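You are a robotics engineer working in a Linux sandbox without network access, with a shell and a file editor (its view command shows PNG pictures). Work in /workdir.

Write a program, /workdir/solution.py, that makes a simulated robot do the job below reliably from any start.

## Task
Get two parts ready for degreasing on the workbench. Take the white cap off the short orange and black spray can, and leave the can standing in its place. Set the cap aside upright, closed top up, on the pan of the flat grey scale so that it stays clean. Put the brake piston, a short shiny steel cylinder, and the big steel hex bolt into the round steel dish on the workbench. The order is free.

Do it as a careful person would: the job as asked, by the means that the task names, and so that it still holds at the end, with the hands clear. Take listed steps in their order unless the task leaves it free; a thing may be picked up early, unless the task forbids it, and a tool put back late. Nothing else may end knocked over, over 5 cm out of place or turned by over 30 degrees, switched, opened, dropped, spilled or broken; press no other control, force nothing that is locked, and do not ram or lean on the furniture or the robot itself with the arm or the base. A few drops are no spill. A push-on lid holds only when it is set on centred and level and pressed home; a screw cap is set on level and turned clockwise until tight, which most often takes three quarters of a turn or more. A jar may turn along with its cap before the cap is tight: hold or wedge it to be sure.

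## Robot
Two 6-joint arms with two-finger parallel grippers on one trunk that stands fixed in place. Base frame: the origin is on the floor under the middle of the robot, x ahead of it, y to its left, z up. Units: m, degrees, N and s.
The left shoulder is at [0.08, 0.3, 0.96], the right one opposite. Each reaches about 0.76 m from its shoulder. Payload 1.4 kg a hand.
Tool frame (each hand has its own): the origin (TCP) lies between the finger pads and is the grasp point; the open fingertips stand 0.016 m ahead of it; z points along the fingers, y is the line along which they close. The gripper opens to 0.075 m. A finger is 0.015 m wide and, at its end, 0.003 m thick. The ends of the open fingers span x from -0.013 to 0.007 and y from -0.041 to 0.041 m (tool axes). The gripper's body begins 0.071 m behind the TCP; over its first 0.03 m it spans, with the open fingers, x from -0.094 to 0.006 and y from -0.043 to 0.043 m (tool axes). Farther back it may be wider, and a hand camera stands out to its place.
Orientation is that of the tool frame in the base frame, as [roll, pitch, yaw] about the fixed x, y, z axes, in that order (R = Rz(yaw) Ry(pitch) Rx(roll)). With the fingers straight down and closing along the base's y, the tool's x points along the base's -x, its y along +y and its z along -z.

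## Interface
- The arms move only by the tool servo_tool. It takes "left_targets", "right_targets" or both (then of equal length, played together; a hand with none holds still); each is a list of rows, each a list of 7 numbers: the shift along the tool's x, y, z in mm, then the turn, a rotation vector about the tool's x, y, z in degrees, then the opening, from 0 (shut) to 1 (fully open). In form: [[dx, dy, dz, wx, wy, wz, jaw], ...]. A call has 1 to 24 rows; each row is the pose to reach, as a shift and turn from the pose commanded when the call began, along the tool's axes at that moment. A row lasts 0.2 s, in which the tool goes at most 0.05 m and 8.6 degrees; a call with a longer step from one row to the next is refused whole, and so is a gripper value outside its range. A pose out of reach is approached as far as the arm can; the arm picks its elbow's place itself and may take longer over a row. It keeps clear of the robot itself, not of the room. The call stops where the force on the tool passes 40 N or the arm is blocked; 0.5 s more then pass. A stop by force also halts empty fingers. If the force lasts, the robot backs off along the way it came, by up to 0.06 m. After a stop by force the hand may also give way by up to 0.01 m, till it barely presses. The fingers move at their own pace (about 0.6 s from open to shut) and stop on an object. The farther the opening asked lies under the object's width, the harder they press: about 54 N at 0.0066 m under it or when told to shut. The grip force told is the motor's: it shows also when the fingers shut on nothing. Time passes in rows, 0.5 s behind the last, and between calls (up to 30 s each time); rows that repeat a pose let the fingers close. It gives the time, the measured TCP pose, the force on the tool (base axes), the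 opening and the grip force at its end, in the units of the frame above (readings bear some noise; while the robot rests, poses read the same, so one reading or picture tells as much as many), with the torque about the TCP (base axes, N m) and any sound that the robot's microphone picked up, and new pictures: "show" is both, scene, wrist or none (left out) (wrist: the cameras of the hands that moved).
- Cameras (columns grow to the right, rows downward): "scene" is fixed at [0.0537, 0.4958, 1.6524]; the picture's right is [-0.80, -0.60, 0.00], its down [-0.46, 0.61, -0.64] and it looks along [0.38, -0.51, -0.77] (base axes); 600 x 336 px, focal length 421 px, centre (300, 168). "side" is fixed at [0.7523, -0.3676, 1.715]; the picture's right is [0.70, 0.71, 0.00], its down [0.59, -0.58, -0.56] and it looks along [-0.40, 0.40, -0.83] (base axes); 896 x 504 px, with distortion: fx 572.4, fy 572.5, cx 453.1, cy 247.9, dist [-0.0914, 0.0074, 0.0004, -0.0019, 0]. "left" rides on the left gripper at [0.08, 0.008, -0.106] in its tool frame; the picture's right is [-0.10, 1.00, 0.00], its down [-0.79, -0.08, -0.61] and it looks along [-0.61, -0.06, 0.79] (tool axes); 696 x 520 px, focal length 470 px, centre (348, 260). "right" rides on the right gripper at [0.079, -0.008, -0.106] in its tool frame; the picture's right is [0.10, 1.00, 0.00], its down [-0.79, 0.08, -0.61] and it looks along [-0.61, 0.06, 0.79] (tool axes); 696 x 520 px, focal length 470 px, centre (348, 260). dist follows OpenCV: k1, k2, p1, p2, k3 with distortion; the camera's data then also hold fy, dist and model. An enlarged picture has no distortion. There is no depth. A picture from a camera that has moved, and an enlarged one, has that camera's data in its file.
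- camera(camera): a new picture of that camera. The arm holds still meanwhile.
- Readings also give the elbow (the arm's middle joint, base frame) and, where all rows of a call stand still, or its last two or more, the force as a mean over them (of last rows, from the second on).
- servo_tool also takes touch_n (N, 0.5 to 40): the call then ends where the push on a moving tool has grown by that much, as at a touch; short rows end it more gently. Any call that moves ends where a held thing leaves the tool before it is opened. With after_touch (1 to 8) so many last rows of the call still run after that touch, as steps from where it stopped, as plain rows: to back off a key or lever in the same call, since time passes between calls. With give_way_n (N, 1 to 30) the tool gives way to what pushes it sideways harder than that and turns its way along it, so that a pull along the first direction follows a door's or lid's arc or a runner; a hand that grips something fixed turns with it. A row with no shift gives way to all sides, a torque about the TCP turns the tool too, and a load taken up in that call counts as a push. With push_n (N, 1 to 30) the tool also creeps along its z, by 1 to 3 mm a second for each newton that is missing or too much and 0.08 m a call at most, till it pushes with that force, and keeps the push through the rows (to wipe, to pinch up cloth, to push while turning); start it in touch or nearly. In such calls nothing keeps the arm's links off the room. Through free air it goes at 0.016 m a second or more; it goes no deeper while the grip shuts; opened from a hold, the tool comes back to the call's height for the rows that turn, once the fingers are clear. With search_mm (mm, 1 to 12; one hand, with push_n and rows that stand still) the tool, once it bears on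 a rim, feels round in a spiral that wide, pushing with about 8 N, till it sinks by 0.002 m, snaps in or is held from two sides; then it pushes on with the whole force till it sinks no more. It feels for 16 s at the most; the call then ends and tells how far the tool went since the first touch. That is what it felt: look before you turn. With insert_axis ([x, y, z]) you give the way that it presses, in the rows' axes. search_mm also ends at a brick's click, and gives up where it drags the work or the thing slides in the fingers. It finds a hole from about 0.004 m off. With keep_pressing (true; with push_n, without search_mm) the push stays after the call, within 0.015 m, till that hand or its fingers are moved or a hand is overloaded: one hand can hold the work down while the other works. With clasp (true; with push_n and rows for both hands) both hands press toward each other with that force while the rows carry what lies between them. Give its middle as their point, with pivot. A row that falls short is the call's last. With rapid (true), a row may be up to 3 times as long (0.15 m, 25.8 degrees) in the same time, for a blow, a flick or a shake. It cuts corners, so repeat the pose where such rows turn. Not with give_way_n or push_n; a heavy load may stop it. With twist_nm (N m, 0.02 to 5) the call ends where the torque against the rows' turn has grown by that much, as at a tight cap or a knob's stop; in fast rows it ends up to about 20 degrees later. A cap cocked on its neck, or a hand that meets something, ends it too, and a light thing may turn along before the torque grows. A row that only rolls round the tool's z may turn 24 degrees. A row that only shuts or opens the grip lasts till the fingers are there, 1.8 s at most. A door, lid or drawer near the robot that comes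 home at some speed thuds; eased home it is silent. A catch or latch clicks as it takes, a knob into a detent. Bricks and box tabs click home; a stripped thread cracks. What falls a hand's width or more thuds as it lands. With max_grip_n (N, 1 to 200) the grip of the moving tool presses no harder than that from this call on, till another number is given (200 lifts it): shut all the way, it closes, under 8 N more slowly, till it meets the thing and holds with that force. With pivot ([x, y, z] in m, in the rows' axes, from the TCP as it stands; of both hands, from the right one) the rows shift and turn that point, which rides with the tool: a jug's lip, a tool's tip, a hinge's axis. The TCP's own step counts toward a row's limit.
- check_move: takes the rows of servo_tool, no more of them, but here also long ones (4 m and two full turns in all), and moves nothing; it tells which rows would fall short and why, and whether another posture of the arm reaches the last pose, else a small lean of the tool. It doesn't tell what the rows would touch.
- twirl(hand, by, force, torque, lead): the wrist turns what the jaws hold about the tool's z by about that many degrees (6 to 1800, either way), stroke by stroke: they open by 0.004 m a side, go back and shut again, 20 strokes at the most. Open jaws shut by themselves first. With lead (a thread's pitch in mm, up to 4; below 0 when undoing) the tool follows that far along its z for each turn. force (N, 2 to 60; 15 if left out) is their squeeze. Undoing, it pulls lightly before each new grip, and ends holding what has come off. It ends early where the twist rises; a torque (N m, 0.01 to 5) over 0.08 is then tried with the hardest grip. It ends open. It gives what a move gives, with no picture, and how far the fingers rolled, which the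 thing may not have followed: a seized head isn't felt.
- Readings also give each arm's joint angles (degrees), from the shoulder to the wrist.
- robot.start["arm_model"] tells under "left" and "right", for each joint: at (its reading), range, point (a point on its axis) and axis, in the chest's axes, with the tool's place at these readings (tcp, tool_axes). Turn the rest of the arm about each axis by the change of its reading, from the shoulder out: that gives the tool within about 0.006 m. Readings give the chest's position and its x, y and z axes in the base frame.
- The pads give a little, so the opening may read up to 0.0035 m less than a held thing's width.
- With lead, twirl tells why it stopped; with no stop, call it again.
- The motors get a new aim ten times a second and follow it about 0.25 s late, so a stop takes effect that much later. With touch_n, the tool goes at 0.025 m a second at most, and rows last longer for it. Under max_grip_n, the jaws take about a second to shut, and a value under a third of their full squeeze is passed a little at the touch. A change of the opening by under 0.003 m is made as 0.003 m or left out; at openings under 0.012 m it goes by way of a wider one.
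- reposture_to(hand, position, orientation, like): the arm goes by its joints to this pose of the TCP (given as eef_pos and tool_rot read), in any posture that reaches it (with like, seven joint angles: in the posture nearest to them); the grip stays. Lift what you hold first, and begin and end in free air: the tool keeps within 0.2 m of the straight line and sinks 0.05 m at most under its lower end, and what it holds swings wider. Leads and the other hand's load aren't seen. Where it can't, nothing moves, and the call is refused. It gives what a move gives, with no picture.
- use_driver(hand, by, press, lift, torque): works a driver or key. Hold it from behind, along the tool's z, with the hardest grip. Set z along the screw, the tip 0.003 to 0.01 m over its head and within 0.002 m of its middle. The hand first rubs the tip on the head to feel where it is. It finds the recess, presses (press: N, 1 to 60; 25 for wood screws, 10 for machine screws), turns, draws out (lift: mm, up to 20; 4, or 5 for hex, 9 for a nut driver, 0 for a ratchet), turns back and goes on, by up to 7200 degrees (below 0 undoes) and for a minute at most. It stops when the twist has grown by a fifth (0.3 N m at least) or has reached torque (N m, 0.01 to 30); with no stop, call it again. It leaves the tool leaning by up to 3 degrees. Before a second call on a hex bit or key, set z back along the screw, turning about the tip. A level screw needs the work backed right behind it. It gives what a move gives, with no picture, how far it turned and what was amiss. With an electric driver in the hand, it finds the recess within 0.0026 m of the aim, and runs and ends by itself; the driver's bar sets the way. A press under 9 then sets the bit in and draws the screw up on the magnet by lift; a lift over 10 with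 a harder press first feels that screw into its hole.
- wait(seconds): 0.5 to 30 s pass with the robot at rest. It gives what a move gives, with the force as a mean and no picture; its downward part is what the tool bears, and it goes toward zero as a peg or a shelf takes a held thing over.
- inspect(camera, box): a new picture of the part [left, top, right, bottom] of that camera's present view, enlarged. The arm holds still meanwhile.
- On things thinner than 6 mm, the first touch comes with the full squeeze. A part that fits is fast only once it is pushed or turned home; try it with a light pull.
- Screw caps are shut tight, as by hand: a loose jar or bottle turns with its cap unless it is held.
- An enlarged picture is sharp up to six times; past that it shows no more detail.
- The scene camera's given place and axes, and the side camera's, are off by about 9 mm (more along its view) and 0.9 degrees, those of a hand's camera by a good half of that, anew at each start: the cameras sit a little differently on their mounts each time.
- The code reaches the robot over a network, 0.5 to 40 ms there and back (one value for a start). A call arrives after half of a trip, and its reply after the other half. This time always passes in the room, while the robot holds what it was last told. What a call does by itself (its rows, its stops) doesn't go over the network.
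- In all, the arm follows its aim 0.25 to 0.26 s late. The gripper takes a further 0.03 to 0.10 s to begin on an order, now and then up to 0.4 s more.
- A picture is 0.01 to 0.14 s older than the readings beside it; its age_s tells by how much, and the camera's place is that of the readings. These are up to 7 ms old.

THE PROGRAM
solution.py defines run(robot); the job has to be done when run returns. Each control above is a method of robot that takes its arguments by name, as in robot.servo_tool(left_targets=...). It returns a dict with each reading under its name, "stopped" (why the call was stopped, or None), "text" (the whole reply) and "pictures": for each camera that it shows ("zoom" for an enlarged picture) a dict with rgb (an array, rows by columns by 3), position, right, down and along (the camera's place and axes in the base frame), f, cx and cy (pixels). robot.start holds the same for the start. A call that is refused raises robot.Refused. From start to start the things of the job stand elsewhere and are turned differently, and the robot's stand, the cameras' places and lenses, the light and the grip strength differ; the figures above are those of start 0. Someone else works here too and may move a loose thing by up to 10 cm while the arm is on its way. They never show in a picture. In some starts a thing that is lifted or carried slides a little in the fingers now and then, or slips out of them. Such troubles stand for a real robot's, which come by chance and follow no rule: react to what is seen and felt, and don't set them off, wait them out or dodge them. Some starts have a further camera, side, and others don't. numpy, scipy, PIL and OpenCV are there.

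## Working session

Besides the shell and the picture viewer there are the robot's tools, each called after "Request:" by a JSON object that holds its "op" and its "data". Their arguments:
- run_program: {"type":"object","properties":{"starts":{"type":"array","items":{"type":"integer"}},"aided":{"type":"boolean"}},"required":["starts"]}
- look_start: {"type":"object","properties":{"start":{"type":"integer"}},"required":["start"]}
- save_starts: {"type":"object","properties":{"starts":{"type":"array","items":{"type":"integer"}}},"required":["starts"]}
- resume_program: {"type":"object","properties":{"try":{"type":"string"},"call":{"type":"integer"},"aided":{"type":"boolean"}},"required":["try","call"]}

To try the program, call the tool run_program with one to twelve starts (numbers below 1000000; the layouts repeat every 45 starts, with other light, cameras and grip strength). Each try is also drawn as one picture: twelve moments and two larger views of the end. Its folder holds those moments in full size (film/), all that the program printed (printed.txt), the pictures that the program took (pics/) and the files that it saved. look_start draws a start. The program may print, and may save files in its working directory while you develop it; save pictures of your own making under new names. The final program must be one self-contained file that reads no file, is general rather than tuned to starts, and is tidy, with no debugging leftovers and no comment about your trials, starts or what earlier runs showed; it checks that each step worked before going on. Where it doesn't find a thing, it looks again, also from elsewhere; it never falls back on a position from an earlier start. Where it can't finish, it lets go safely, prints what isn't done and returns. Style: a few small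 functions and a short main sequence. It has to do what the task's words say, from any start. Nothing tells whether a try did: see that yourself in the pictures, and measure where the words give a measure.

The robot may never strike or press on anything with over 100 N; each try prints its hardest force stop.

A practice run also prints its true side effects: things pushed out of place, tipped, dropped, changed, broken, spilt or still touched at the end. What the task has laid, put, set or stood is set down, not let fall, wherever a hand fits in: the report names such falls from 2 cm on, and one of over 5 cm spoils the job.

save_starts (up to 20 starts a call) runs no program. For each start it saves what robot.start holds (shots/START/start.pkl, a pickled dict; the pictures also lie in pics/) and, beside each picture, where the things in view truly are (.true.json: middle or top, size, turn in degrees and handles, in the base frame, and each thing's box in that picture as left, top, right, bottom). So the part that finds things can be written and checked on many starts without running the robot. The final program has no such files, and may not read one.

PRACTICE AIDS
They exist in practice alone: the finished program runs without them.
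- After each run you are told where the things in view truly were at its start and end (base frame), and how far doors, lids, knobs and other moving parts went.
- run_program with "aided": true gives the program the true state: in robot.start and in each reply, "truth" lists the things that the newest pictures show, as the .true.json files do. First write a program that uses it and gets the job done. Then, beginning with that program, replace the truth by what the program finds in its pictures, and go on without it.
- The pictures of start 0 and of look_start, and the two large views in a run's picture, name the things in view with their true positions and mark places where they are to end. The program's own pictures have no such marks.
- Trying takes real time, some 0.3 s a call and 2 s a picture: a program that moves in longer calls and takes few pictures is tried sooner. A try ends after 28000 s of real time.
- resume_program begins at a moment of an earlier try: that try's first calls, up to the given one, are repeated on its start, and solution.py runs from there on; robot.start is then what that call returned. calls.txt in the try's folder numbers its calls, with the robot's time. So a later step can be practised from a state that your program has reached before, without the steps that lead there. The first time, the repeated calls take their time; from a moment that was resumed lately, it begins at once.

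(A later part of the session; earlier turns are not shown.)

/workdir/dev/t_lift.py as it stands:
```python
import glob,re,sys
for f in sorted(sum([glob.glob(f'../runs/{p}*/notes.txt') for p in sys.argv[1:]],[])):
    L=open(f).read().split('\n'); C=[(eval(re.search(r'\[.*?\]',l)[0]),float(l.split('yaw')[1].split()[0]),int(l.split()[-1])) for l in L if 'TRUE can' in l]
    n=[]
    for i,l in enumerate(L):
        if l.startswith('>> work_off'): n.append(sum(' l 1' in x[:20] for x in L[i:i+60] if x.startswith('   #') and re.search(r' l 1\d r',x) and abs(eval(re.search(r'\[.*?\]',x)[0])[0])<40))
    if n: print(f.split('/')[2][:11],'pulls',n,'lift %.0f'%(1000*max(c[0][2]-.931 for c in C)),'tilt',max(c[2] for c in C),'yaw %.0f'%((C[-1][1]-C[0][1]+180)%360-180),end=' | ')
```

Request:
{"op": "run_program", "data": {"starts": [74,70,71,62,66,47], "aided": true}}

```text
start 74: the program ran to its end; ended at 364 s after 291 calls; force stops 0; side effects: none; picture: runs/040_start74/film.png
truly, at the start (base frame, m): small capped brake cleaner can middle [0.532, 0.229, 0.931], turned -114.0 degrees; lid middle [0.532, 0.229, 1.003], turned -114.0 degrees; scale pan top [0.52, 0.4, 0.883], turned -90.0 degrees; brake piston middle [0.446, 0.191, 0.865], turned -17.0 degrees; steel parts dish middle [0.539, -0.191, 0.871], turned 1.0 degrees; M10 hex bolt middle [0.618, -0.059, 0.858], turned -147.0 degrees; scale tare key middle [0.42, 0.347, 0.879], slid to -0.0 (shut 0.0, open 0.002); parts scale middle [0.495, 0.4, 0.866], turned -90.0 degrees; sponge middle [0.68, -0.155, 0.866]; brake disc middle [0.72, -0.32, 0.852], turned -90.0 degrees; right workbench drawer middle [0.675, -0.439, 0.724], slid to 0.0 (shut 0.0, open 0.685); measuring jug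 middle [0.68, -0.52, 0.922], turned -90.0 degrees; copper paste tin middle [0.675, 0.31, 0.863], turned -90.0 degrees; brake cleaner can middle [0.67, 0.415, 0.996], turned -90.0 degrees; wire brush middle [0.775, -0.06, 0.87], turned -90.0 degrees; left workbench drawer middle [0.675, 0.439, 0.724], slid to 0.0 (shut 0.0, open 0.685)
truly, at the end (base frame, m): small capped brake cleaner can middle [0.52, 0.221, 0.931], turned -114.0 degrees; lid middle [0.514, 0.406, 0.906], turned -12.0 degrees; scale pan top [0.52, 0.4, 0.883], turned -90.0 degrees; brake piston middle [0.516, -0.176, 0.879], turned -109.0 degrees; steel parts dish middle [0.539, -0.191, 0.871], turned 1.0 degrees; M10 hex bolt middle [0.548, -0.191, 0.872], turned -133.0 degrees; scale tare key middle [0.42, 0.347, 0.879], slid to -0.0 (shut 0.0, open 0.002); parts scale middle [0.495, 0.4, 0.866], turned -90.0 degrees
truly, parts that move: scale tare key slides from 0 (shut) to 2 (open) mm: -0 at the start, -0 to -0 on the way, -0 at the end; right workbench drawer slides from 0 (shut) to 685 (open) mm: 0 at the start, 0 to 0 on the way, 0 at the end; left workbench drawer slides from 0 (shut) to 685 (open) mm: 0 at the start, 0 to 0 on the way, 0 at the end; middle workbench drawer slides from 0 (shut) to 685 (open) mm: 0 at the start, 0 to 0 on the way, 0 at the end; bench can spray button slides from 0 (shut) to 3 (open) mm: -0 at the start, -0 to -0 on the way, -0 at the end; bronze bush slides from 0 (shut) to 26 (open) mm: 0 at the start, 0 to 0 on the way, 0 at the end
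Starting over: the right hand was stopped: stopped in row 8 (right hand): the held thing left the tool; the commanded pose is now the measured one
Starting over: the right hand was stopped: stopped in row 4 (right hand): the held thing left the tool; the commanded pose is now the measured one

start 70: the program ran to its end; ended at 245 s after 206 calls; force stops 0; side effects: none; picture: runs/040_start70/film.png
truly, at the start (base frame, m): small capped brake cleaner can middle [0.54, 0.056, 0.931], turned -109.0 degrees; lid middle [0.54, 0.056, 1.003], turned -109.0 degrees; scale pan top [0.47, 0.25, 0.883], turned -90.0 degrees; brake piston middle [0.357, 0.046, 0.865], turned -124.0 degrees; steel parts dish middle [0.457, -0.29, 0.871], turned -152.0 degrees; M10 hex bolt middle [0.5, -0.111, 0.858], turned 59.0 degrees; scale tare key middle [0.37, 0.197, 0.879], slid to -0.0 (shut 0.0, open 0.002); parts scale middle [0.445, 0.25, 0.866], turned -90.0 degrees; sponge middle [0.63, -0.305, 0.866]; brake cleaner can middle [0.62, 0.265, 0.996], turned -90.0 degrees; copper paste tin middle [0.625, 0.16, 0.863], turned -90.0 degrees; left workbench drawer middle [0.625, 0.289, 0.724], slid to 0.0 (shut 0.0, open 0.685); middle workbench drawer middle [0.625, -0.15, 0.724], slid to 0.0 (shut 0.0, open 0.685); brake disc middle [0.67, -0.47, 0.852], turned -90.0 degrees; bench can spray button middle [0.62, 0.265, 1.153], slid to -0.0 (shut 0.0, open 0.003); wire brush middle [0.725, -0.21, 0.87], turned -90.0 degrees
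truly, at the end (base frame, m): small capped brake cleaner can middle [0.54, 0.051, 0.931], turned -107.0 degrees; lid middle [0.47, 0.242, 0.906], turned -96.0 degrees; scale pan top [0.47, 0.25, 0.883], turned -90.0 degrees; brake piston middle [0.423, -0.286, 0.879], turned -177.0 degrees; steel parts dish middle [0.457, -0.29, 0.871], turned -152.0 degrees; M10 hex bolt middle [0.471, -0.304, 0.872], turned 67.0 degrees; scale tare key middle [0.37, 0.197, 0.879], slid to -0.0 (shut 0.0, open 0.002); parts scale middle [0.445, 0.25, 0.866], turned -90.0 degrees; brake cleaner can middle [0.62, 0.265, 0.996], turned -90.0 degrees; bench can spray button middle [0.62, 0.265, 1.153], slid to -0.0 (shut 0.0, open 0.003)
truly, parts that move: scale tare key slides from 0 (shut) to 2 (open) mm: -0 at the start, -0 to -0 on the way, -0 at the end; left workbench drawer slides from 0 (shut) to 685 (open) mm: 0 at the start, 0 to 0 on the way, 0 at the end; middle workbench drawer slides from 0 (shut) to 685 (open) mm: 0 at the start, 0 to 0 on the way, 0 at the end; bench can spray button slides from 0 (shut) to 3 (open) mm: -0 at the start, -0 to -0 on the way, -0 at the end; bronze bush slides from 0 (shut) to 26 (open) mm: 0 at the start, 0 to 0 on the way, 0 at the end

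start 71: the program ran to its end; ended at 1410 s after 546 calls; force stops 0; side effects: none; picture: runs/040_start71/film.png
truly, at the start (base frame, m): small capped brake cleaner can middle [0.437, 0.041, 0.931], turned -153.0 degrees; lid middle [0.437, 0.041, 1.003], turned -153.0 degrees; scale pan top [0.52, 0.25, 0.883], turned -90.0 degrees; brake piston middle [0.588, -0.027, 0.865], turned 62.0 degrees; steel parts dish middle [0.421, -0.279, 0.871], turned 2.0 degrees; M10 hex bolt middle [0.679, -0.134, 0.858], turned -21.0 degrees; scale tare key middle [0.42, 0.197, 0.879], slid to -0.0 (shut 0.0, open 0.002); parts scale middle [0.495, 0.25, 0.866], turned -90.0 degrees; sponge middle [0.68, -0.305, 0.866]; brake cleaner can middle [0.67, 0.265, 0.996], turned -90.0 degrees; copper paste tin middle [0.675, 0.16, 0.863], turned -90.0 degrees; left workbench drawer middle [0.675, 0.289, 0.724], slid to 0.0 (shut 0.0, open 0.685); middle workbench drawer middle [0.675, -0.15, 0.724], slid to 0.0 (shut 0.0, open 0.685); brake disc middle [0.72, -0.47, 0.852], turned -90.0 degrees
truly, at the end (base frame, m): small capped brake cleaner can middle [0.436, 0.035, 0.931], turned -152.0 degrees; lid middle [0.52, 0.244, 0.906], turned -118.0 degrees; scale pan top [0.52, 0.25, 0.883], turned -90.0 degrees; brake piston middle [0.453, -0.285, 0.879], turned 18.0 degrees; steel parts dish middle [0.421, -0.279, 0.871], turned 2.0 degrees; M10 hex bolt middle [0.766, -0.126, 0.858], turned -19.0 degrees; scale tare key middle [0.42, 0.197, 0.879], slid to -0.0 (shut 0.0, open 0.002); parts scale middle [0.495, 0.25, 0.866], turned -90.0 degrees
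truly, parts that move: scale tare key slides from 0 (shut) to 2 (open) mm: -0 at the start, -0 to -0 on the way, -0 at the end; left workbench drawer slides from 0 (shut) to 685 (open) mm: 0 at the start, 0 to 0 on the way, 0 at the end; middle workbench drawer slides from 0 (shut) to 685 (open) mm: 0 at the start, 0 to 0 on the way, 0 at the end; bench can spray button slides from 0 (shut) to 3 (open) mm: -0 at the start, -0 to -0 on the way, -0 at the end; right workbench drawer slides from 0 (shut) to 685 (open) mm: 0 at the start, 0 to 0 on the way, 0 at the end; bronze bush slides from 0 (shut) to 26 (open) mm: 0 at the start, 0 to 0 on the way, 0 at the end
Starting over: the bolt is no longer in sight
Starting over: the bolt is not to be found
Starting over: the bolt is not to be found
Starting over: the bolt is not to be found
Starting over: the bolt is not to be found
Starting over: the bolt is not to be found
Starting over: the bolt is not to be found
Starting over: the bolt is not to be found
Not done: the bolt has not been put into the dish.

start 62: the program ran to its end; ended at 289 s after 222 calls; force stops 0; side effects: none; picture: runs/040_start62/film.png
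truly, at the start (base frame, m): small capped brake cleaner can middle [0.693, 0.114, 0.931], turned -78.0 degrees; lid middle [0.693, 0.114, 1.003], turned -78.0 degrees; scale pan top [0.62, 0.3, 0.883], turned -90.0 degrees; brake piston middle [0.555, 0.123, 0.865], turned -112.0 degrees; steel parts dish middle [0.528, -0.219, 0.871], turned 175.0 degrees; M10 hex bolt middle [0.721, -0.027, 0.858], turned -35.0 degrees; scale tare key middle [0.52, 0.247, 0.879], slid to -0.0 (shut 0.0, open 0.002); parts scale middle [0.595, 0.3, 0.866], turned -90.0 degrees; brake cleaner can middle [0.77, 0.315, 0.996], turned -90.0 degrees; copper paste tin middle [0.775, 0.21, 0.863], turned -90.0 degrees; sponge middle [0.78, -0.255, 0.866]; left workbench drawer middle [0.775, 0.339, 0.724], slid to 0.0 (shut 0.0, open 0.685); brake disc middle [0.82, -0.42, 0.852], turned -90.0 degrees
truly, at the end (base frame, m): small capped brake cleaner can middle [0.69, 0.115, 0.931], turned -76.0 degrees; lid middle [0.618, 0.299, 0.906], turned -68.0 degrees; scale pan top [0.62, 0.3, 0.883], turned -90.0 degrees; brake piston middle [0.557, -0.214, 0.879], turned -142.0 degrees; steel parts dish middle [0.528, -0.219, 0.871], turned 175.0 degrees; M10 hex bolt middle [0.519, -0.228, 0.871], turned -36.0 degrees; scale tare key middle [0.52, 0.247, 0.879], slid to -0.0 (shut 0.0, open 0.002); parts scale middle [0.595, 0.3, 0.866], turned -90.0 degrees
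truly, parts that move: scale tare key slides from 0 (shut) to 2 (open) mm: -0 at the start, -0 to -0 on the way, -0 at the end; left workbench drawer slides from 0 (shut) to 685 (open) mm: 0 at the start, 0 to 0 on the way, 0 at the end; bench can spray button slides from 0 (shut) to 3 (open) mm: -0 at the start, -0 to -0 on the way, -0 at the end; middle workbench drawer slides from 0 (shut) to 685 (open) mm: 0 at the start, 0 to 0 on the way, 0 at the end; right workbench drawer slides from 0 (shut) to 685 (open) mm: 0 at the start, 0 to 0 on the way, 0 at the end

start 66: the program ran to its end; ended at 229 s after 192 calls; force stops 0; side effects: none; picture: runs/040_start66/film.png
truly, at the start (base frame, m): small capped brake cleaner can middle [0.499, 0.047, 0.931], turned 86.0 degrees; lid middle [0.499, 0.047, 1.003], turned 86.0 degrees; scale pan top [0.47, 0.3, 0.883], turned -90.0 degrees; brake piston middle [0.4, -0.096, 0.865], turned 138.0 degrees; steel parts dish middle [0.41, -0.231, 0.871], turned 77.0 degrees; M10 hex bolt middle [0.611, -0.089, 0.858], turned -13.0 degrees; scale tare key middle [0.37, 0.247, 0.879], slid to -0.0 (shut 0.0, open 0.002); parts scale middle [0.445, 0.3, 0.866], turned -90.0 degrees; sponge middle [0.63, -0.255, 0.866]; brake disc middle [0.67, -0.42, 0.852], turned -90.0 degrees; brake cleaner can middle [0.62, 0.315, 0.996], turned -90.0 degrees; copper paste tin middle [0.625, 0.21, 0.863], turned -90.0 degrees; wire brush middle [0.725, -0.16, 0.87], turned -90.0 degrees; left workbench drawer middle [0.625, 0.339, 0.724], slid to 0.0 (shut 0.0, open 0.685); measuring jug middle [0.63, -0.62, 0.922], turned -90.0 degrees; float bowl middle [0.8, -0.228, 0.867], turned -80.0 degrees
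truly, at the end (base frame, m): small capped brake cleaner can middle [0.496, 0.042, 0.931], turned 85.0 degrees; lid middle [0.471, 0.309, 0.906], turned -129.0 degrees; scale pan top [0.47, 0.3, 0.883], turned -90.0 degrees; brake piston middle [0.381, -0.232, 0.879], turned 87.0 degrees; steel parts dish middle [0.41, -0.231, 0.871], turned 77.0 degrees; M10 hex bolt middle [0.427, -0.23, 0.872], turned 89.0 degrees; scale tare key middle [0.37, 0.247, 0.879], slid to -0.0 (shut 0.0, open 0.002); parts scale middle [0.445, 0.3, 0.866], turned -90.0 degrees; brake cleaner can middle [0.62, 0.315, 0.996], turned -90.0 degrees; bench can spray button middle [0.62, 0.315, 1.153], slid to -0.0 (shut 0.0, open 0.003)
truly, parts that move: scale tare key slides from 0 (shut) to 2 (open) mm: -0 at the start, -0 to -0 on the way, -0 at the end; left workbench drawer slides from 0 (shut) to 685 (open) mm: 0 at the start, 0 to 0 on the way, 0 at the end; bench can spray button slides from 0 (shut) to 3 (open) mm: -0 at the start, -0 to -0 on the way, -0 at the end; middle workbench drawer slides from 0 (shut) to 685 (open) mm: 0 at the start, 0 to 0 on the way, 0 at the end; right workbench drawer slides from 0 (shut) to 685 (open) mm: 0 at the start, 0 to 0 on the way, 0 at the end

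start 47: the program ran to its end; ended at 235 s after 192 calls; force stops 0; side effects: none; picture: runs/040_start47/film.png
truly, at the start (base frame, m): small capped brake cleaner can middle [0.534, 0.021, 0.931], turned 42.0 degrees; lid middle [0.534, 0.021, 1.003], turned 42.0 degrees; scale pan top [0.52, 0.3, 0.883], turned -90.0 degrees; brake piston middle [0.423, 0.042, 0.865], turned 134.0 degrees; steel parts dish middle [0.508, -0.222, 0.871], turned -58.0 degrees; M10 hex bolt middle [0.662, -0.007, 0.858], turned -128.0 degrees; scale tare key middle [0.42, 0.247, 0.879], slid to -0.0 (shut 0.0, open 0.002); parts scale middle [0.495, 0.3, 0.866], turned -90.0 degrees; sponge middle [0.68, -0.255, 0.866]; brake disc middle [0.72, -0.42, 0.852], turned -90.0 degrees; middle workbench drawer middle [0.675, -0.1, 0.724], slid to 0.0 (shut 0.0, open 0.685); copper paste tin middle [0.675, 0.21, 0.863], turned -90.0 degrees; brake cleaner can middle [0.67, 0.315, 0.996], turned -90.0 degrees; wire brush middle [0.775, -0.16, 0.87], turned -90.0 degrees; left workbench drawer middle [0.675, 0.339, 0.724], slid to 0.0 (shut 0.0, open 0.685); measuring jug middle [0.68, -0.62, 0.922], turned -90.0 degrees
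truly, at the end (base frame, m): small capped brake cleaner can middle [0.527, 0.015, 0.931], turned 44.0 degrees; lid middle [0.523, 0.299, 0.906], turned 73.0 degrees; scale pan top [0.52, 0.3, 0.883], turned -90.0 degrees; brake piston middle [0.487, -0.245, 0.879], turned 125.0 degrees; steel parts dish middle [0.508, -0.222, 0.871], turned -57.0 degrees; M10 hex bolt middle [0.528, -0.22, 0.872], turned 125.0 degrees; scale tare key middle [0.42, 0.247, 0.879], slid to -0.0 (shut 0.0, open 0.002); parts scale middle [0.495, 0.3, 0.866], turned -90.0 degrees
truly, parts that move: scale tare key slides from 0 (shut) to 2 (open) mm: -0 at the start, -0 to -0 on the way, -0 at the end; middle workbench drawer slides from 0 (shut) to 685 (open) mm: 0 at the start, 0 to 0 on the way, 0 at the end; left workbench drawer slides from 0 (shut) to 685 (open) mm: 0 at the start, 0 to 0 on the way, 0 at the end; bench can spray button slides from 0 (shut) to 3 (open) mm: -0 at the start, -0 to -0 on the way, -0 at the end; right workbench drawer slides from 0 (shut) to 685 (open) mm: 0 at the start, 0 to 0 on the way, 0 at the end
```

```bash
cd /workdir/dev; python sm.py 040; python t_lift.py 040
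```

```text
040_start47 || S ca.65 ta.47 sc.79 di.80 caC.73 piD.26 pi.81 boD.16 bo.46 | PISTON pick0.9 l.73 deli1.1 l.88 | BOLT pick0.4 l.44 deli1.0 l.13 LOOK:boD.48 | CAP pull0.5 deli1.0 l.50 || S ca.64 ta.46 sc.75 di.81 caC.29 caP.82 piD.84 boD.44 #192
040_start62 || S ca.65 ta.61 sc.65 di.82 caC.56 caP.21 ca.31 piD.28 pi.79 boD.17 bo.45 | PISTON pick0.6 l.69 deli1.0 l.69 | BOLT pick-0.9 drag0.4 DRAG l.61 l.64 pick0.2 l.51 deli0.9 l.26 | CAP pull0.1 deli1.0 l.29 || S ca.63 ta.62 sc.67 di.83 caC.21 caP.77 piD.89 boD.42 #222
040_start66 || S ca.67 ta.69 sc.73 di.85 caC.69 piD.37 pi.76 boD.29 bo.50 | PISTON pick0.9 l.73 deli1.0 l.06 | BOLT pick0.8 l.43 deli0.9 l.21 | CAP pull1.0 deli1.0 l.48 || S ca.63 ta.68 sc.68 di.86 caC.27 caP.85 piD.84 boD.56 #192
040_start70 || S ca.70 ta.65 sc.65 di.75 caC.68 piD.26 pi.70 boD.17 bo.47 | PISTON pick0.9 l.68 deli1.1 l.85 | BOLT pick0.9 l.50 deli1.1 l.03 LOOK:boD.48 | CAP pull0.8 deli1.0 l.58 || S ca.69 ta.64 sc.61 di.72 caC.22 caP.77 piD.91 boD.45 #206
040_start71 || S ca.74 ta.38 sc.77 di.81 caC.71 piD.44 pi.68 ToD.28 To.44 boD.21 bo.47 | PISTON pick0.8 l.67 deli1.0 l.86 | BOLT pick0.7 l.18 LOOK:bo.22 L105 in fetch the bolt is no longer in sight || S ca.71 ta.36 sc.74 di.80 caC.71 piD.92 boD.21 bo.20 PEER peer0.8 PEER peer0.8 l.29 boD.20 bo.20 PEER peer0.8 PEER peer0.8 l.22 boD.18 bo.20 PEER peer0.5 PEER peer0.5 l.01 | BOLT L188 in fetch the bolt is not to be found || S ca.72 ta.48 sc.75 di.81 caC.67 piD.91 boD.20 bo.21 PEER peer0.8 PEER peer0.8 l.06 boD.20 bo.21 PEER peer0.7 PEER peer0.7 l.16 boD.20 bo.20 PEER peer0.8 PEER peer0.8 l.18 | CAP pull1.0 deli1.0 l.35 | BOLT L358 in fetch the bolt is not to be found || S ca.71 ta.42 sc.70 di.78 caC.21 caP.78 piD.92 boD.22 bo.20 PEER peer0.8 PEER peer0.8 l.22 boD.21 bo.20 PEER peer0.8 PEER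 peer0.8 l.15 boD.21 bo.20 PEER peer0.8 PEER peer0.8 l.17 | BOLT L440 in fetch the bolt is not to be found || S ca.76 ta.44 sc.71 di.82 caC.23 caP.77 piD.94 boD.21 bo.19 PEER peer0.8 PEER peer0.8 l.16 boD.19 bo.19 PEER peer0.8 PEER peer0.8 l.17 boD.18 bo.19 PEER peer0.7 PEER peer0.7 l.18 | BOLT L521 in fetch the bolt is not to be found || S ca.76 ta.43 sc.70 di.78 caC.18 caP.78 piD.87 boD.21 bo.24 PEER peer0.8 PEER peer0.8 l.05 boD.21 bo.22 PEER peer0.8 PEER peer0.8 l.06 boD.21 bo.22 PEER peer0.5 PEER peer0.5 l.22 | BOLT L601 in fetch the bolt is not to be found || S ca.74 ta.48 sc.70 di.81 caC.24 caP.73 piD.90 boD.24 bo.23 PEER peer0.8 PEER peer0.8 l.19 boD.24 bo.23 PEER peer0.8 PEER peer0.8 l.23 boD.21 bo.23 PEER peer0.7 PEER peer0.7 l.11 | BOLT L683 in fetch the bolt is not to be found || S ca.77 ta.50 sc.68 di.80 caC.21 caP.77 piD.95 boD.23 bo.25 PEER peer0.7 PEER peer0.7 l.17 boD.23 bo.18 PEER peer0.8 PEER peer0.8 l.23 boD.19 bo.18 PEER peer0.8 PEER peer0.8 l.12 | BOLT L764 in fetch the bolt is not to be found || S ca.73 ta.51 sc.70 di.81 caC.27 caP.81 piD.90 boD.20 bo.17 PEER peer0.8 PEER peer0.8 l.15 boD.19 bo.17 PEER peer0.8 PEER peer0.8 l.16 boD.18 bo.17 PEER peer0.8 PEER peer0.8 l.19 #546
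040_start74 || S ca.68 ta.59 sc.73 di.81 caC.69 piD.27 pi.82 boD.23 bo.47 | PISTON pick0.8 l.67 deli1.0 L77 STOP L79 in travel the right hand was stopped: stopped in row 8 (right hand): the held t L79 STOP || S ca.65 ta.60 sc.74 di.82 caC.67 piD.30 pi.78 boD.17 bo.52 | PISTON pick0.8 l.69 L132 STOP L134 in fetch the right hand was stopped: stopped in row 4 (right hand): the held th L134 STOP || S ca.64 ta.62 sc.77 di.82 caC.64 piD.32 pi.78 boD.19 bo.50 | BOLT pick0.8 l.52 deli1.7 l.06 LOOK:boD.47 | CAP pull0.5 deli1.0 l.49 | PISTON pick0.8 l.68 deli1.0 l.77 || S ca.62 ta.58 sc.75 di.83 caC.20 caP.78 piD.76 boD.36 #291
040_start47 pulls [3] lift 3 tilt 7 yaw 0 | 040_start62 pulls [4] lift 4 tilt 3 yaw 2 | 040_start66 pulls [4] lift 2 tilt 4 yaw -1 | 040_start70 pulls [3] lift 2 tilt 4 yaw 2 | 040_start71 pulls [3] lift 2 tilt 5 yaw 1 | 040_start74 pulls [2] lift 6 tilt 8 yaw 0 | 
```

```bash
cd /workdir/dev; cat src/a_*.py src/b_*.py src/c_*.py
```

```text
"""Spray cap onto the scale; brake piston and hex bolt into the steel dish.

The hands are calibrated against the scene camera by the grain of the bench top.
Things are found by matching their shapes in several views, and are looked at
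again before every grip and set-down. Poses are 4 x 4 matrices in the base frame.
A spot is a thing's (x, y, z of its foot, yaw). Lengths are metres.
"""
from contextlib import suppress
from functools import cached_property
from operator import itemgetter

import cv2
import numpy as np
from scipy.optimize import least_squares
from scipy.spatial.transform import Rotation

BENCH = 0.85
CAP_SEAT, PAN_HEIGHT, DISH_FLOOR = 0.13, 0.033, 0.014
HOLDERS = {"piston": "dish", "bolt": "dish", "cap": "scale"}
FLOORS = {"dish": DISH_FLOOR, "scale": PAN_HEIGHT}
FULL_OPENING = 0.075
UPPER_ARM, FOREARM = 0.264, 0.2522
JOINT_LOW = np.radians([-140, -85, -30, -72, -86, -116])
JOINT_HIGH = np.radians([140, 115, 158, 100, 86, 116])
RANDOM = np.random.default_rng(0)


class Trouble(Exception):
    """A step did not work; the hands withdraw and the bench is looked over again."""


# ---------------------------------------------------------------- geometry

def grid(*axes):
    return np.stack(np.meshgrid(*axes, indexing="ij"), -1).reshape(-1, len(axes))


def apart(a, b):
    """Level distance between points."""
    return np.linalg.norm(a[..., :2] - b[..., :2], axis=-1)


def shift(x, y, z):
    pose = np.tile(np.eye(4), np.broadcast(x, y, z).shape + (1, 1))
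    pose[..., 0, 3], pose[..., 1, 3], pose[..., 2, 3] = x, y, z
    return pose


def turn(axis, angle):
    i, j = (axis + 1) % 3, (axis + 2) % 3
    pose = np.tile(np.eye(4), np.shape(angle) + (1, 1))
    pose[..., i, i] = pose[..., j, j] = np.cos(angle)
    pose[..., j, i], pose[..., i, j] = np.sin(angle), -np.sin(angle)
    return pose


def frame(position, rotation):
    pose = shift(*position)
    pose[:3, :3] = rotation.as_matrix()
    return pose


def twist(six):
    return frame(six[:3], Rotation.from_rotvec(six[3:]))


def place(pose, points):
    """Points given in the axes of one pose, or of many, in the base frame."""
    return points @ np.swapaxes(pose[..., :3, :3], -1, -2) + pose[..., None, :3, 3]


def aim(point, heading, tilt, roll=0.0):
    """Tool pose with the fingers `tilt` degrees up from straight down."""
    return (shift(*np.moveaxis(point, -1, 0)) @ turn(2, np.radians(heading))
            @ turn(1, np.radians(180 - tilt)) @ turn(2, np.radians(roll)))


def raised(pose, up, back=0.0):
    """The pose moved up, and back along its fingers."""
    return shift(0, 0, up) @ pose @ shift(0, 0, -back)


def links(base, q):
    """Elbow, wrist and tool poses at the joint angles q."""
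    q = np.moveaxis(q, -1, 0)
    shoulder = shift(*base) @ turn(2, q[0]) @ shift(0.02, 0, 0) @ turn(1, q[1])
    elbow = shoulder @ shift(0, 0, UPPER_ARM) @ turn(1, q[2])
    wrist = elbow @ shift(0, 0, FOREARM) @ turn(1, q[3])
    flange = wrist @ shift(0, 0, 0.074) @ turn(0, q[4]) @ turn(2, q[5])
    return elbow, wrist, flange @ shift(0.044, 0, 0.1663)


def joints(base, tool):
    """Joint angles for tool poses, and the reach that is left to spare."""
    x, y, z = np.moveaxis((tool @ shift(-0.044, 0, -0.1663))[..., :3, 3] - base, -1, 0)
    yaw = np.arctan2(y, x)
    m = turn(2, -yaw) @ tool
    pitch = np.arctan2(m[..., 0, 2], m[..., 2, 2]) % (2 * np.pi)
    out, up = np.hypot(x, y) - 0.02 - 0.074 * np.sin(pitch), z - 0.074 * np.cos(pitch)
    cosine = (out ** 2 + up ** 2 - UPPER_ARM ** 2 - FOREARM ** 2) / (2 * UPPER_ARM * FOREARM)
    bend = np.arccos(np.clip(cosine, -1, 1))
    lean = np.arctan2(out, up) - np.arctan2(FOREARM * np.sin(bend), UPPER_ARM + FOREARM * np.cos(bend))
    q = [yaw, lean, bend, pitch - lean - bend, np.arcsin(np.clip(-m[..., 1, 2], -1, 1)),
         np.arctan2(m[..., 1, 0], m[..., 1, 1])]
    return np.stack(q, -1), UPPER_ARM + FOREARM - np.hypot(out, up)


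def ball_gaps(balls, others):
    """For each ball (x, y, z, radius), the gap to the nearest of the others."""
    a, b = np.float32(balls), np.float32(others)
    squares = ((a[..., :3] ** 2).sum(-1)[..., None] + (b[..., :3] ** 2).sum(-1)[..., None, :]
               - 2 * a[..., :3] @ np.swapaxes(b[..., :3], -1, -2))
    return (np.sqrt(abs(squares)) - b[..., None, :, 3]).min(-1) - a[..., 3]


def drum_gaps(balls, drums):
    """For each ball, the gap to the nearest upright drum (x, y, bottom, top, bore, radius)."""
    x, y, z, size = np.float32(np.moveaxis(balls, -1, 0))
    gaps = np.ones_like(x)
    for centre_x, centre_y, _, top, bore, radius in drums:
        off = np.hypot(x - centre_x, y - centre_y)
        out, up = np.maximum(off - radius, bore - off), z - top
        gaps = np.minimum(gaps, np.where((out > 0) & (up > 0), np.hypot(out, up), np.maximum(out, up)) - size)
    return gaps


def minimise(cost, *ranges, count):
    """The values within the ranges that cost least, bred from random ones; cost takes an array for each."""
    low, high = np.transpose(ranges)
    trials = RANDOM.uniform(low, high, (count, len(ranges)))
    costs = np.concatenate([cost(*some.T) for some in np.array_split(trials, 1 + count // 100)])
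    for spread in np.geomspace(0.1, 0.005, 16):
        best = np.argsort(costs)[:3 + count // 60]
        parent, first, second = trials[RANDOM.choice(best, (3, 5 * len(best)))]
        noise = RANDOM.normal(0, spread, parent.shape) * (high - low)
        offspring = np.clip(parent + (first - second) / 2 + noise, low, high)
        trials, costs = np.r_[trials[best], offspring], np.r_[costs[best], cost(*offspring.T)]
    return trials[costs.argmin()]


def plan(margins, *ranges, count=2400):
    """Values that make all the margins good (1 is ample, 0 is none), and the least margin."""
    def cost(*values):
        short = np.maximum(1 - np.array(margins(*values)), 0)
        return (short ** 2 + 10 * np.maximum(short - 0.8, 0)).sum(0)

    values = minimise(cost, *ranges, count=count)
    return values, min(margins(*values))


# ---------------------------------------------------------------- pictures

MAP_CORNER, MAP_CELL, MAP_SIZE = np.array([0.25, -0.6]), 0.001, (650, 1200)
FAR = 255


def blur(image, sigma):
    return cv2.GaussianBlur(image, (0, 0), sigma)


def packed(values):
    """Values from -1 to 1 as bytes, to save memory."""
    return np.int8(127 * values)


def camera_pose(picture):
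    axes = np.transpose([picture["right"], picture["down"], picture["along"]])
    return frame(picture["position"], Rotation.from_matrix(axes))


def lens_of(picture):
    return np.array([[picture["f"], 0, picture["cx"] - 0.5], [0, picture["f"], picture["cy"] - 0.5], [0, 0, 1]])


def on_bench(pose, rays):
    """Where rays, given in the axes of a camera at this pose, meet the bench."""
    rays = rays @ pose[:3, :3].T
    return pose[:3, 3] + rays * (BENCH - pose[2, 3]) / np.minimum(rays[:, 2:], -1e-6)


class View:
    """A picture, the pose of its camera, and how many centimetres, measured level, each pixel's sight is clear."""

    def __init__(self, picture, pose):
        self.rgb, self.lens, self.pose = picture["rgb"], lens_of(picture), pose
        self.clear = np.pad(np.full(np.subtract(self.rgb.shape[:2], 2), FAR, np.uint8), 1)

    def rays(self, points):
        return (points - self.pose[:3, 3]) @ self.pose[:3, :3]

    def project(self, points):
        seen = self.rays(points) @ self.lens.T
        return seen[..., :2] / np.maximum(seen[..., 2:], 1e-3)

    def pixels(self, seen):
        """Flat indices of projected points; those outside fall on the border."""
        row, column = (np.clip(seen[..., 1 - k] + 0.5, 0, self.clear.shape[k] - 1).astype(int) for k in (0, 1))
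        return row * self.clear.shape[1] + column

    def distance(self, points):
        return 100 * apart(points, self.pose[:3, 3])

    def hide_balls(self, balls):
        for centre, depth, radius in zip(self.project(balls[:, :3]), self.rays(balls[:, :3])[:, 2], balls[:, 3]):
            if depth > 1.5 * radius:
                cv2.circle(self.clear, tuple(centre.astype(int)), int(radius * self.lens[0, 0] / depth), 0, -1)
        return self

    def hide_drums(self, drums):
        for x, y, bottom, top, _, radius in drums:
            angle, z = grid(np.arange(24) * np.pi / 12, [bottom, top]).T
            rims = np.c_[x + radius * np.cos(angle), y + radius * np.sin(angle), z]
            rims = rims[self.rays(rims)[:, 2] > 0.01]
            if len(rims):
                outline = cv2.convexHull(np.int32(self.project(rims)))
                distance = self.distance(np.array([x, y])) + 70 * radius
                self.clear = np.minimum(self.clear, cv2.fillConvexPoly(self.clear.copy(), outline, distance))
        return self

    @cached_property
    def edges(self):
        """Broad and sharp edge directions, each as the cosine and sine of twice the angle."""
        glow, fields = np.float32(0.1 * self.rgb.mean() + 2), []
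        for sigma, faint, rivals in ((1.3, 0.012, 1), (0.9, 0.02, 7)):
            xx = xy = yy = 0
            for channel in cv2.split(self.rgb):
                gx, gy = (cv2.Sobel(blur(np.log(channel + glow), sigma), -1, dx, 1 - dx, scale=1 / 8) for dx in (1, 0))
                xx, xy, yy = xx + gx * gx, xy + gx * gy, yy + gy * gy
            strength = cv2.dilate(blur(xx + yy, sigma), np.ones((rivals, rivals))) + 3 * faint ** 2
            fields.append([packed(blur(part, sigma) / strength) for part in (yy - xx, -2 * xy)])
        return fields

    @cached_property
    def colours(self):
        """How well each pixel answers to a few descriptions; wood is like the bench top near it."""
        tone = cv2.transform(np.log(blur(self.rgb, 1) + np.float32(4)), np.array([[10, -10, 0], [6, 0, -6], [0, 2, 0]]))
        few = tone[::8, ::8].copy()
        woody = (abs(few[..., 0] - 1.7) < 1.5) & (abs(few[..., 1] - 3) < 2) & (few[..., 2] > 6.6)
        usual = np.median(few[woody] if woody.any() else few[0], 0)
        weight = np.exp(-np.sum((few - usual) ** 2, -1) / 2)
        nearby = blur((few - usual) * weight[..., None], 6) / (blur(weight, 6)[..., None] + 0.01)
        tone -= usual
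        wood = np.exp(-sum((tone[..., k] - cv2.resize(nearby[..., k], self.clear.shape[::-1])) ** 2 for k in range(3)))
        redness, warmth, light = np.moveaxis(tone, -1, 0)
        maps = {"wood": wood, "odd": 1 - wood, "orange": np.minimum(redness, warmth) - 1, "green": -redness - 1,
                "dark": -2 * light, "pale": np.minimum(light + 1.5, 1.5 - warmth)}
        return {name: packed(np.clip(values, 0, 1)) for name, values in maps.items()}

    def grain(self):
        """Map of the bench's fine pattern at unit contrast, zero off the wood; columns run along x."""
        cells = np.c_[np.eye(3, 2) * MAP_CELL, np.r_[MAP_CORNER, BENCH] - self.pose[:3, 3]]
        warp = self.lens @ self.pose[:3, :3].T @ cells
        top = np.float32(cv2.warpPerspective(self.rgb, warp, MAP_SIZE, flags=cv2.WARP_INVERSE_MAP | cv2.INTER_LINEAR))
        rows, columns = np.ogrid[:MAP_SIZE[1], :MAP_SIZE[0]]
        top[warp[2, 0] * columns + warp[2, 1] * rows + warp[2, 2] <= 0] = 0
        red, green, blue = np.log(np.moveaxis(blur(top, 1.5), 2, 0) + 4)
        wood = (abs(red - green - 0.17) < 0.22) & (abs(green - blue - 0.33) < 0.28) & (green > 3.5)
        light = np.log(top.mean(2) + 8)
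        band = blur(light, 1) - blur(light, 4)
        return band / np.sqrt(blur(band ** 2, 6) + 1e-5) * cv2.erode(np.uint8(wood), np.ones((5, 5)))


def map_points(cells):
    return np.c_[MAP_CORNER + MAP_CELL * cells, np.full(len(cells), BENCH)]


def match_grain(view, reference, reach, half=20):
    """Bench points as the view has them, and where the reference map has them."""
    pattern, eye = view.grain(), view.pose[:3, 3]
    cells = grid(*(range(half, size - half, 24) for size in MAP_SIZE))
    pairs = []
    for u, v in cells[np.linalg.norm(map_points(cells) - eye, axis=1) < 3 * (eye[2] - BENCH)]:
        patch = pattern[v - half:v + half + 1, u - half:u + half + 1]
        if (patch != 0).mean() < 0.75:
            continue
        left, top = max(0, u - half - reach), max(0, v - half - reach)
        window = reference[top:v + half + reach + 1, left:u + half + reach + 1]
        _, best, _, (du, dv) = cv2.minMaxLoc(cv2.matchTemplate(window, patch, cv2.TM_CCORR))
        if best > 0.2 * patch.size:
            pairs.append([[u, v], [left + half + du, top + half + dv]])
    pairs = np.float32(pairs).reshape(-1, 2, 2)
    if len(pairs) >= 8:
        agree = cv2.findHomography(pairs[:, 0], pairs[:, 1], cv2.RANSAC, 2.5, maxIters=4000)[1]
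        pairs = pairs[agree.ravel() > 0]
    return map_points(pairs[:, 0]), map_points(pairs[:, 1])


# ---------------------------------------------------------------- shapes

def arc(along, radius, count, span=150):
    """Points and tangents on a ring about the axis, centred on the side that faces the camera."""
    angle = np.radians(span) * ((np.arange(count) + 0.5) / count - 0.5)
    sin, cos = np.sin(angle), np.cos(angle)
    return np.c_[radius * sin, -radius * cos, np.full(count, along), cos, sin, 0 * sin]


def line(start, end, count):
    run = np.subtract(end, start)
    return np.c_[np.linspace(start, end, count), np.tile(run / np.linalg.norm(run), (count, 1))]


def flanks(start, end, radius, count):
    return np.concatenate([line([x, 0, start], [x, 0, end], count) for x in (radius, -radius)])


def rectangle(near, far, half, z, count):
    corners = np.array([[near, -half, z], [far, -half, z], [far, half, z], [near, half, z]])
    sides = zip(corners, np.roll(corners, 1, 0))
    return np.concatenate([line(0.9 * a + 0.1 * b, 0.1 * a + 0.9 * b, count) for a, b in sides])


class Shape:
    """A thing's edges, colours and bulk in its own axes.

    Round things have their axis along z; `lying` is the height of that axis where it is level.
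    A match is beyond doubt from the score `good` on, and a view counts in full from `detail` pixels a metre on.
    """

    def __init__(self, outline, colours=(), bulk=(), good=0.58, detail=1000, turns=(0,), lying=None, boxy=False):
        self.parts = [(name, np.concatenate(rows)) for name, *rows in [("outline", *outline), *colours]]
        self.bulk, self.good, self.fair, self.detail = np.array(bulk), good, 0.75 * good, detail
        self.turns, self.lying, self.boxy = np.radians(turns), lying, boxy

    def drums(self, spot):
        """The upright drums that enclose the thing; bulk holds their x, y, height, bore and radius."""
        centres = place(shift(*spot[:3]) @ turn(2, spot[3]), self.bulk[:, :3] * [1, 1, 0])
        return np.c_[centres, spot[2] + self.bulk[:, 2], self.bulk[:, 3:]]

    def frames(self, spots, eye):
        """The shape's axes at the spots; a round shape turns its -y side to the eye, and its +z end if it has no head."""
        frames = shift(*(spots[:, :3] + [0, 0, self.lying or 0]).T) @ turn(2, spots[:, 3])
        if not self.boxy:
            axis, to_eye = frames[:, :3, 0 if self.lying else 2].copy(), eye - frames[:, :3, 3]
            if self.turns.max() < np.pi:
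                axis[(axis * to_eye).sum(1) < 0] *= -1
            side = np.cross(axis, to_eye)
            side /= np.linalg.norm(side, axis=1, keepdims=True)
            frames[:, :3, :3] = np.stack([side, np.cross(axis, side), axis], -1)
        return frames

    def evidence(self, view, spots, sharp=False):
        """For each part and spot: the agreement with the view, and the share that is in sight."""
        frames = np.linalg.inv(view.pose) @ self.frames(spots, view.pose[:3, 3])
        to_picture, distance, found = np.float32(view.lens @ frames[:, :3]), view.distance(spots)[:, None], []
        for name, rows in self.parts:
            points = to_picture[..., :3] @ np.float32(rows[:, :3].T) + to_picture[..., 3:]
            seen = points[:, :2] / np.maximum(points[:, 2:], 1e-3)
            where = view.pixels(np.moveaxis(seen, 1, -1))
            if name == "outline":
                tangents = to_picture[..., :3] @ np.float32(rows[:, 3:].T)
                du, dv = np.moveaxis(tangents[:, :2] - seen * tangents[:, 2:], 1, 0)
                cos, sin = (field.take(where) for field in view.edges[sharp])
                match = (cos * (du * du - dv * dv) + sin * (2 * du * dv)) / (du * du + dv * dv + 1e-9)
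            else:
                match = view.colours[name].take(where)
            shows = view.clear.take(where) >= (FAR if name == "wood" else distance)
            found.append([(match * shows).mean(1) / 127, shows.mean(1)])
        detail = view.lens[0, 0] / np.linalg.norm(frames[:, :3, 3], axis=1)
        return np.array(found) * np.minimum(detail / self.detail, 1) ** 3 * np.clip(3 * found[0][1] - 0.6, 0, 1)

    def sight(self, views, spot):
        return sum(self.evidence(view, spot[None])[0, 1, 0] for view in views)

    def score(self, views, spots, sharp=False):
        """Edge agreement over all the views, marked down for wrong colours, except in the mirroring dish."""
        match, sight = np.moveaxis(sum(self.evidence(view, spots, sharp) for view in views), 1, 0)
        colours = np.minimum(0.2 + 1.2 * (match[1:] + 0.04) / (sight[1:] + 0.1), 1).prod(0)
        in_dish = spots[:, 2] == BENCH + DISH_FLOOR
        return match[0] / (sight[0] + 0.15) * np.where(in_dish, self.good / 0.4, colours)

    def refine(self, views, spot, reach=0.005, rise=0.0):
        """Score and place of the best match close to the spot."""
        swing = (len(self.turns) > 1) / abs(self.parts[0][1][:, :3]).max()
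        for step, spans in ((0.0012, (reach, reach, rise, 0.005 * bool(swing))),
                            (0.0005, 0.0015 * np.array([1, 1, bool(rise), bool(swing)]))):
            steps = grid(*(np.arange(-int(span / step), int(span / step) + 1) for span in spans))
            spots = spot + steps * step * [1, 1, 1, swing]
            spot = spots[self.score(views, spots, sharp=step < 0.001).argmax()]
        return self.score(views, spot[None])[0], spot

    def proposals(self, view, places):
        """A few spots that match best in one view, well apart from each other."""
        places, found = places[view.clear.take(view.pixels(view.project(places))) > view.distance(places)], np.zeros((0, 5))
        for some in np.array_split(places, 1 + len(places) * len(self.turns) // 4000):
            spots = np.c_[np.repeat(some, len(self.turns), 0), np.tile(self.turns, len(some))]
            found = np.r_[found, np.c_[spots, self.score([view], spots)]]
            found = found[np.argsort(-found[:, 4])[:2000]]
        for _ in range(6):
            if len(found):
                yield found[0, :4]
                found = found[apart(found, found[0]) > 0.02]

    def search(self, views, places):
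        """Score and spot of the best match at any of the places (x, y, z)."""
        best = 0.0, np.r_[places[0], 0]
        for view in views:
            best = max([best, *(self.refine(views, spot) for spot in self.proposals(view, places))], key=itemgetter(0))
            if best[0] > 1.15 * self.good:
                break
        return best


SHAPES = {
    "can": Shape([flanks(0.01, 0.122, 0.033, 12), arc(0.128, 0.033, 12), arc(0.002, 0.033, 8)],
                 [("orange", arc(0.122, 0.033, 8, 120))], [(0, 0, 0.176, -1, 0.034)], good=0.5),
    "tall can": Shape([flanks(0.01, 0.27, 0.0325, 14), *(arc(z, 0.0325, 8) for z in (0.002, 0.044, 0.282))],
                      [("green", *(arc(z, 0.0325, 5, 120) for z in (0.06, 0.11, 0.19, 0.27)))],
                      [(0, 0, 0.32, -1, 0.04)], good=0.42),
    "scale": Shape([rectangle(-0.072, 0.072, 0.075, 0.033, 6), rectangle(-0.125, 0.075, 0.08, 0.029, 6)],
                   [("dark", line([-0.119, -0.07, 0.029], [-0.119, 0.07, 0.029], 8))],
                   [(x, y, 0.033, -1, 0.045) for x in (-0.09, -0.025, 0.04) for y in (-0.045, 0, 0.045)],
                   turns=range(-12, 13, 3), boxy=True),
    "dish": Shape([arc(0.042, 0.074, 40, 360)], [], [(0, 0, 0.044, -1, 0.076)], good=0.62),
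    "cap": Shape([arc(0.0445, 0.0318, 20, 360), flanks(0.005, 0.038, 0.033, 5), arc(0, 0.033, 10)],
                 [("pale", arc(0.02, 0.033, 6, 100), arc(0.046, 0.02, 6, 360))], [(0, 0, 0.046, -1, 0.034)],
                 good=0.5),
    "piston": Shape([arc(0.03, 0.0167, 24, 360), flanks(0.008, 0.026, 0.017, 3), arc(0, 0.017, 4, 120)],
                    [("odd", arc(0.03, 0.013, 8, 360)), ("wood", flanks(0.005, 0.03, 0.026, 4))],
                    [(0, 0, 0.03, -1, 0.017)], detail=1200),
    "bolt": Shape([flanks(-0.012, 0.026, 0.005, 7), arc(0.03, 0.005, 3), arc(-0.0205, 0.0122, 10, 300),
                   arc(-0.03, 0.008, 3, 120)],
                  [("odd", flanks(-0.015, 0.026, 0.0025, 6)), ("odd", flanks(-0.027, -0.021, 0.007, 3)),
                   *(("wood", line([x, 0, -0.003], [x, 0, 0.032], 4)) for x in (0.013, -0.013)),
                   ("wood", flanks(-0.042, -0.048, 0.003, 2), flanks(-0.03, -0.015, 0.021, 2)),
                   ("wood", flanks(0.039, 0.047, 0.002, 3))],
                  [(-0.023, 0, 0.018, -1, 0.012), *((x, 0, 0.013, -1, 0.007) for x in (-0.006, 0.004, 0.014, 0.024))],
                  good=0.36, detail=1400, turns=range(0, 360, 12), lying=0.0065),
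}
TOPPLED_PISTON = Shape([flanks(-0.012, 0.012, 0.017, 4), arc(0.015, 0.0167, 16, 360), arc(-0.015, 0.0167, 8, 160)],
                       [("odd", line([0, -0.012, -0.011], [0, -0.012, 0.011], 4)), ("wood", flanks(-0.012, 0.012, 0.028, 3))],
                       [(0, 0, 0.034, -1, 0.02)], good=0.5, detail=1200, turns=range(0, 180, 12), lying=0.017)
DISH_WALL = np.array([(0, 0, 0, 0.042, 0.068, 0.076), (0, 0, 0, 0.027, 0.062, 0.07)])
CAPPED_CAN = Shape([flanks(0.06, 0.168, 0.033, 16), arc(0.128, 0.033, 14), arc(0.1745, 0.0318, 14)],
                   [("orange", arc(0.122, 0.033, 8, 120))])
OPEN_FINGERS = Shape([line(np.multiply(start, [1, side, 1]), np.multiply(end, [1, side, 1]), count) / ([1000] * 3 + [1] * 3)
                      for side in (1, -1) for start, end, count in (
                          ((5, 37.5, 14.5), (-4, 37.5, 14.5), 4), ((-6, 37.5, 13), (-19, 37.5, -2.3), 5),
                          ((7, 40.2, 11.5), (7, 43.5, -8.5), 6), ((7, 45, -13), (7, 50.5, -28), 3),
                          ((6.5, 38, 14.5), (6.5, 39.3, 14.5), 2))], boxy=True)


def camera_mount(pictures, given):
    """The hand camera's pose on the tool, corrected by where the open fingers show in its pictures."""
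    view = View({**pictures[0], "rgb": np.float32(np.mean([picture["rgb"] for picture in pictures], 0))}, given)
    return shift(*-OPEN_FINGERS.refine([view], np.zeros(4), reach=0.014, rise=0.014)[1][:3]) @ given
```

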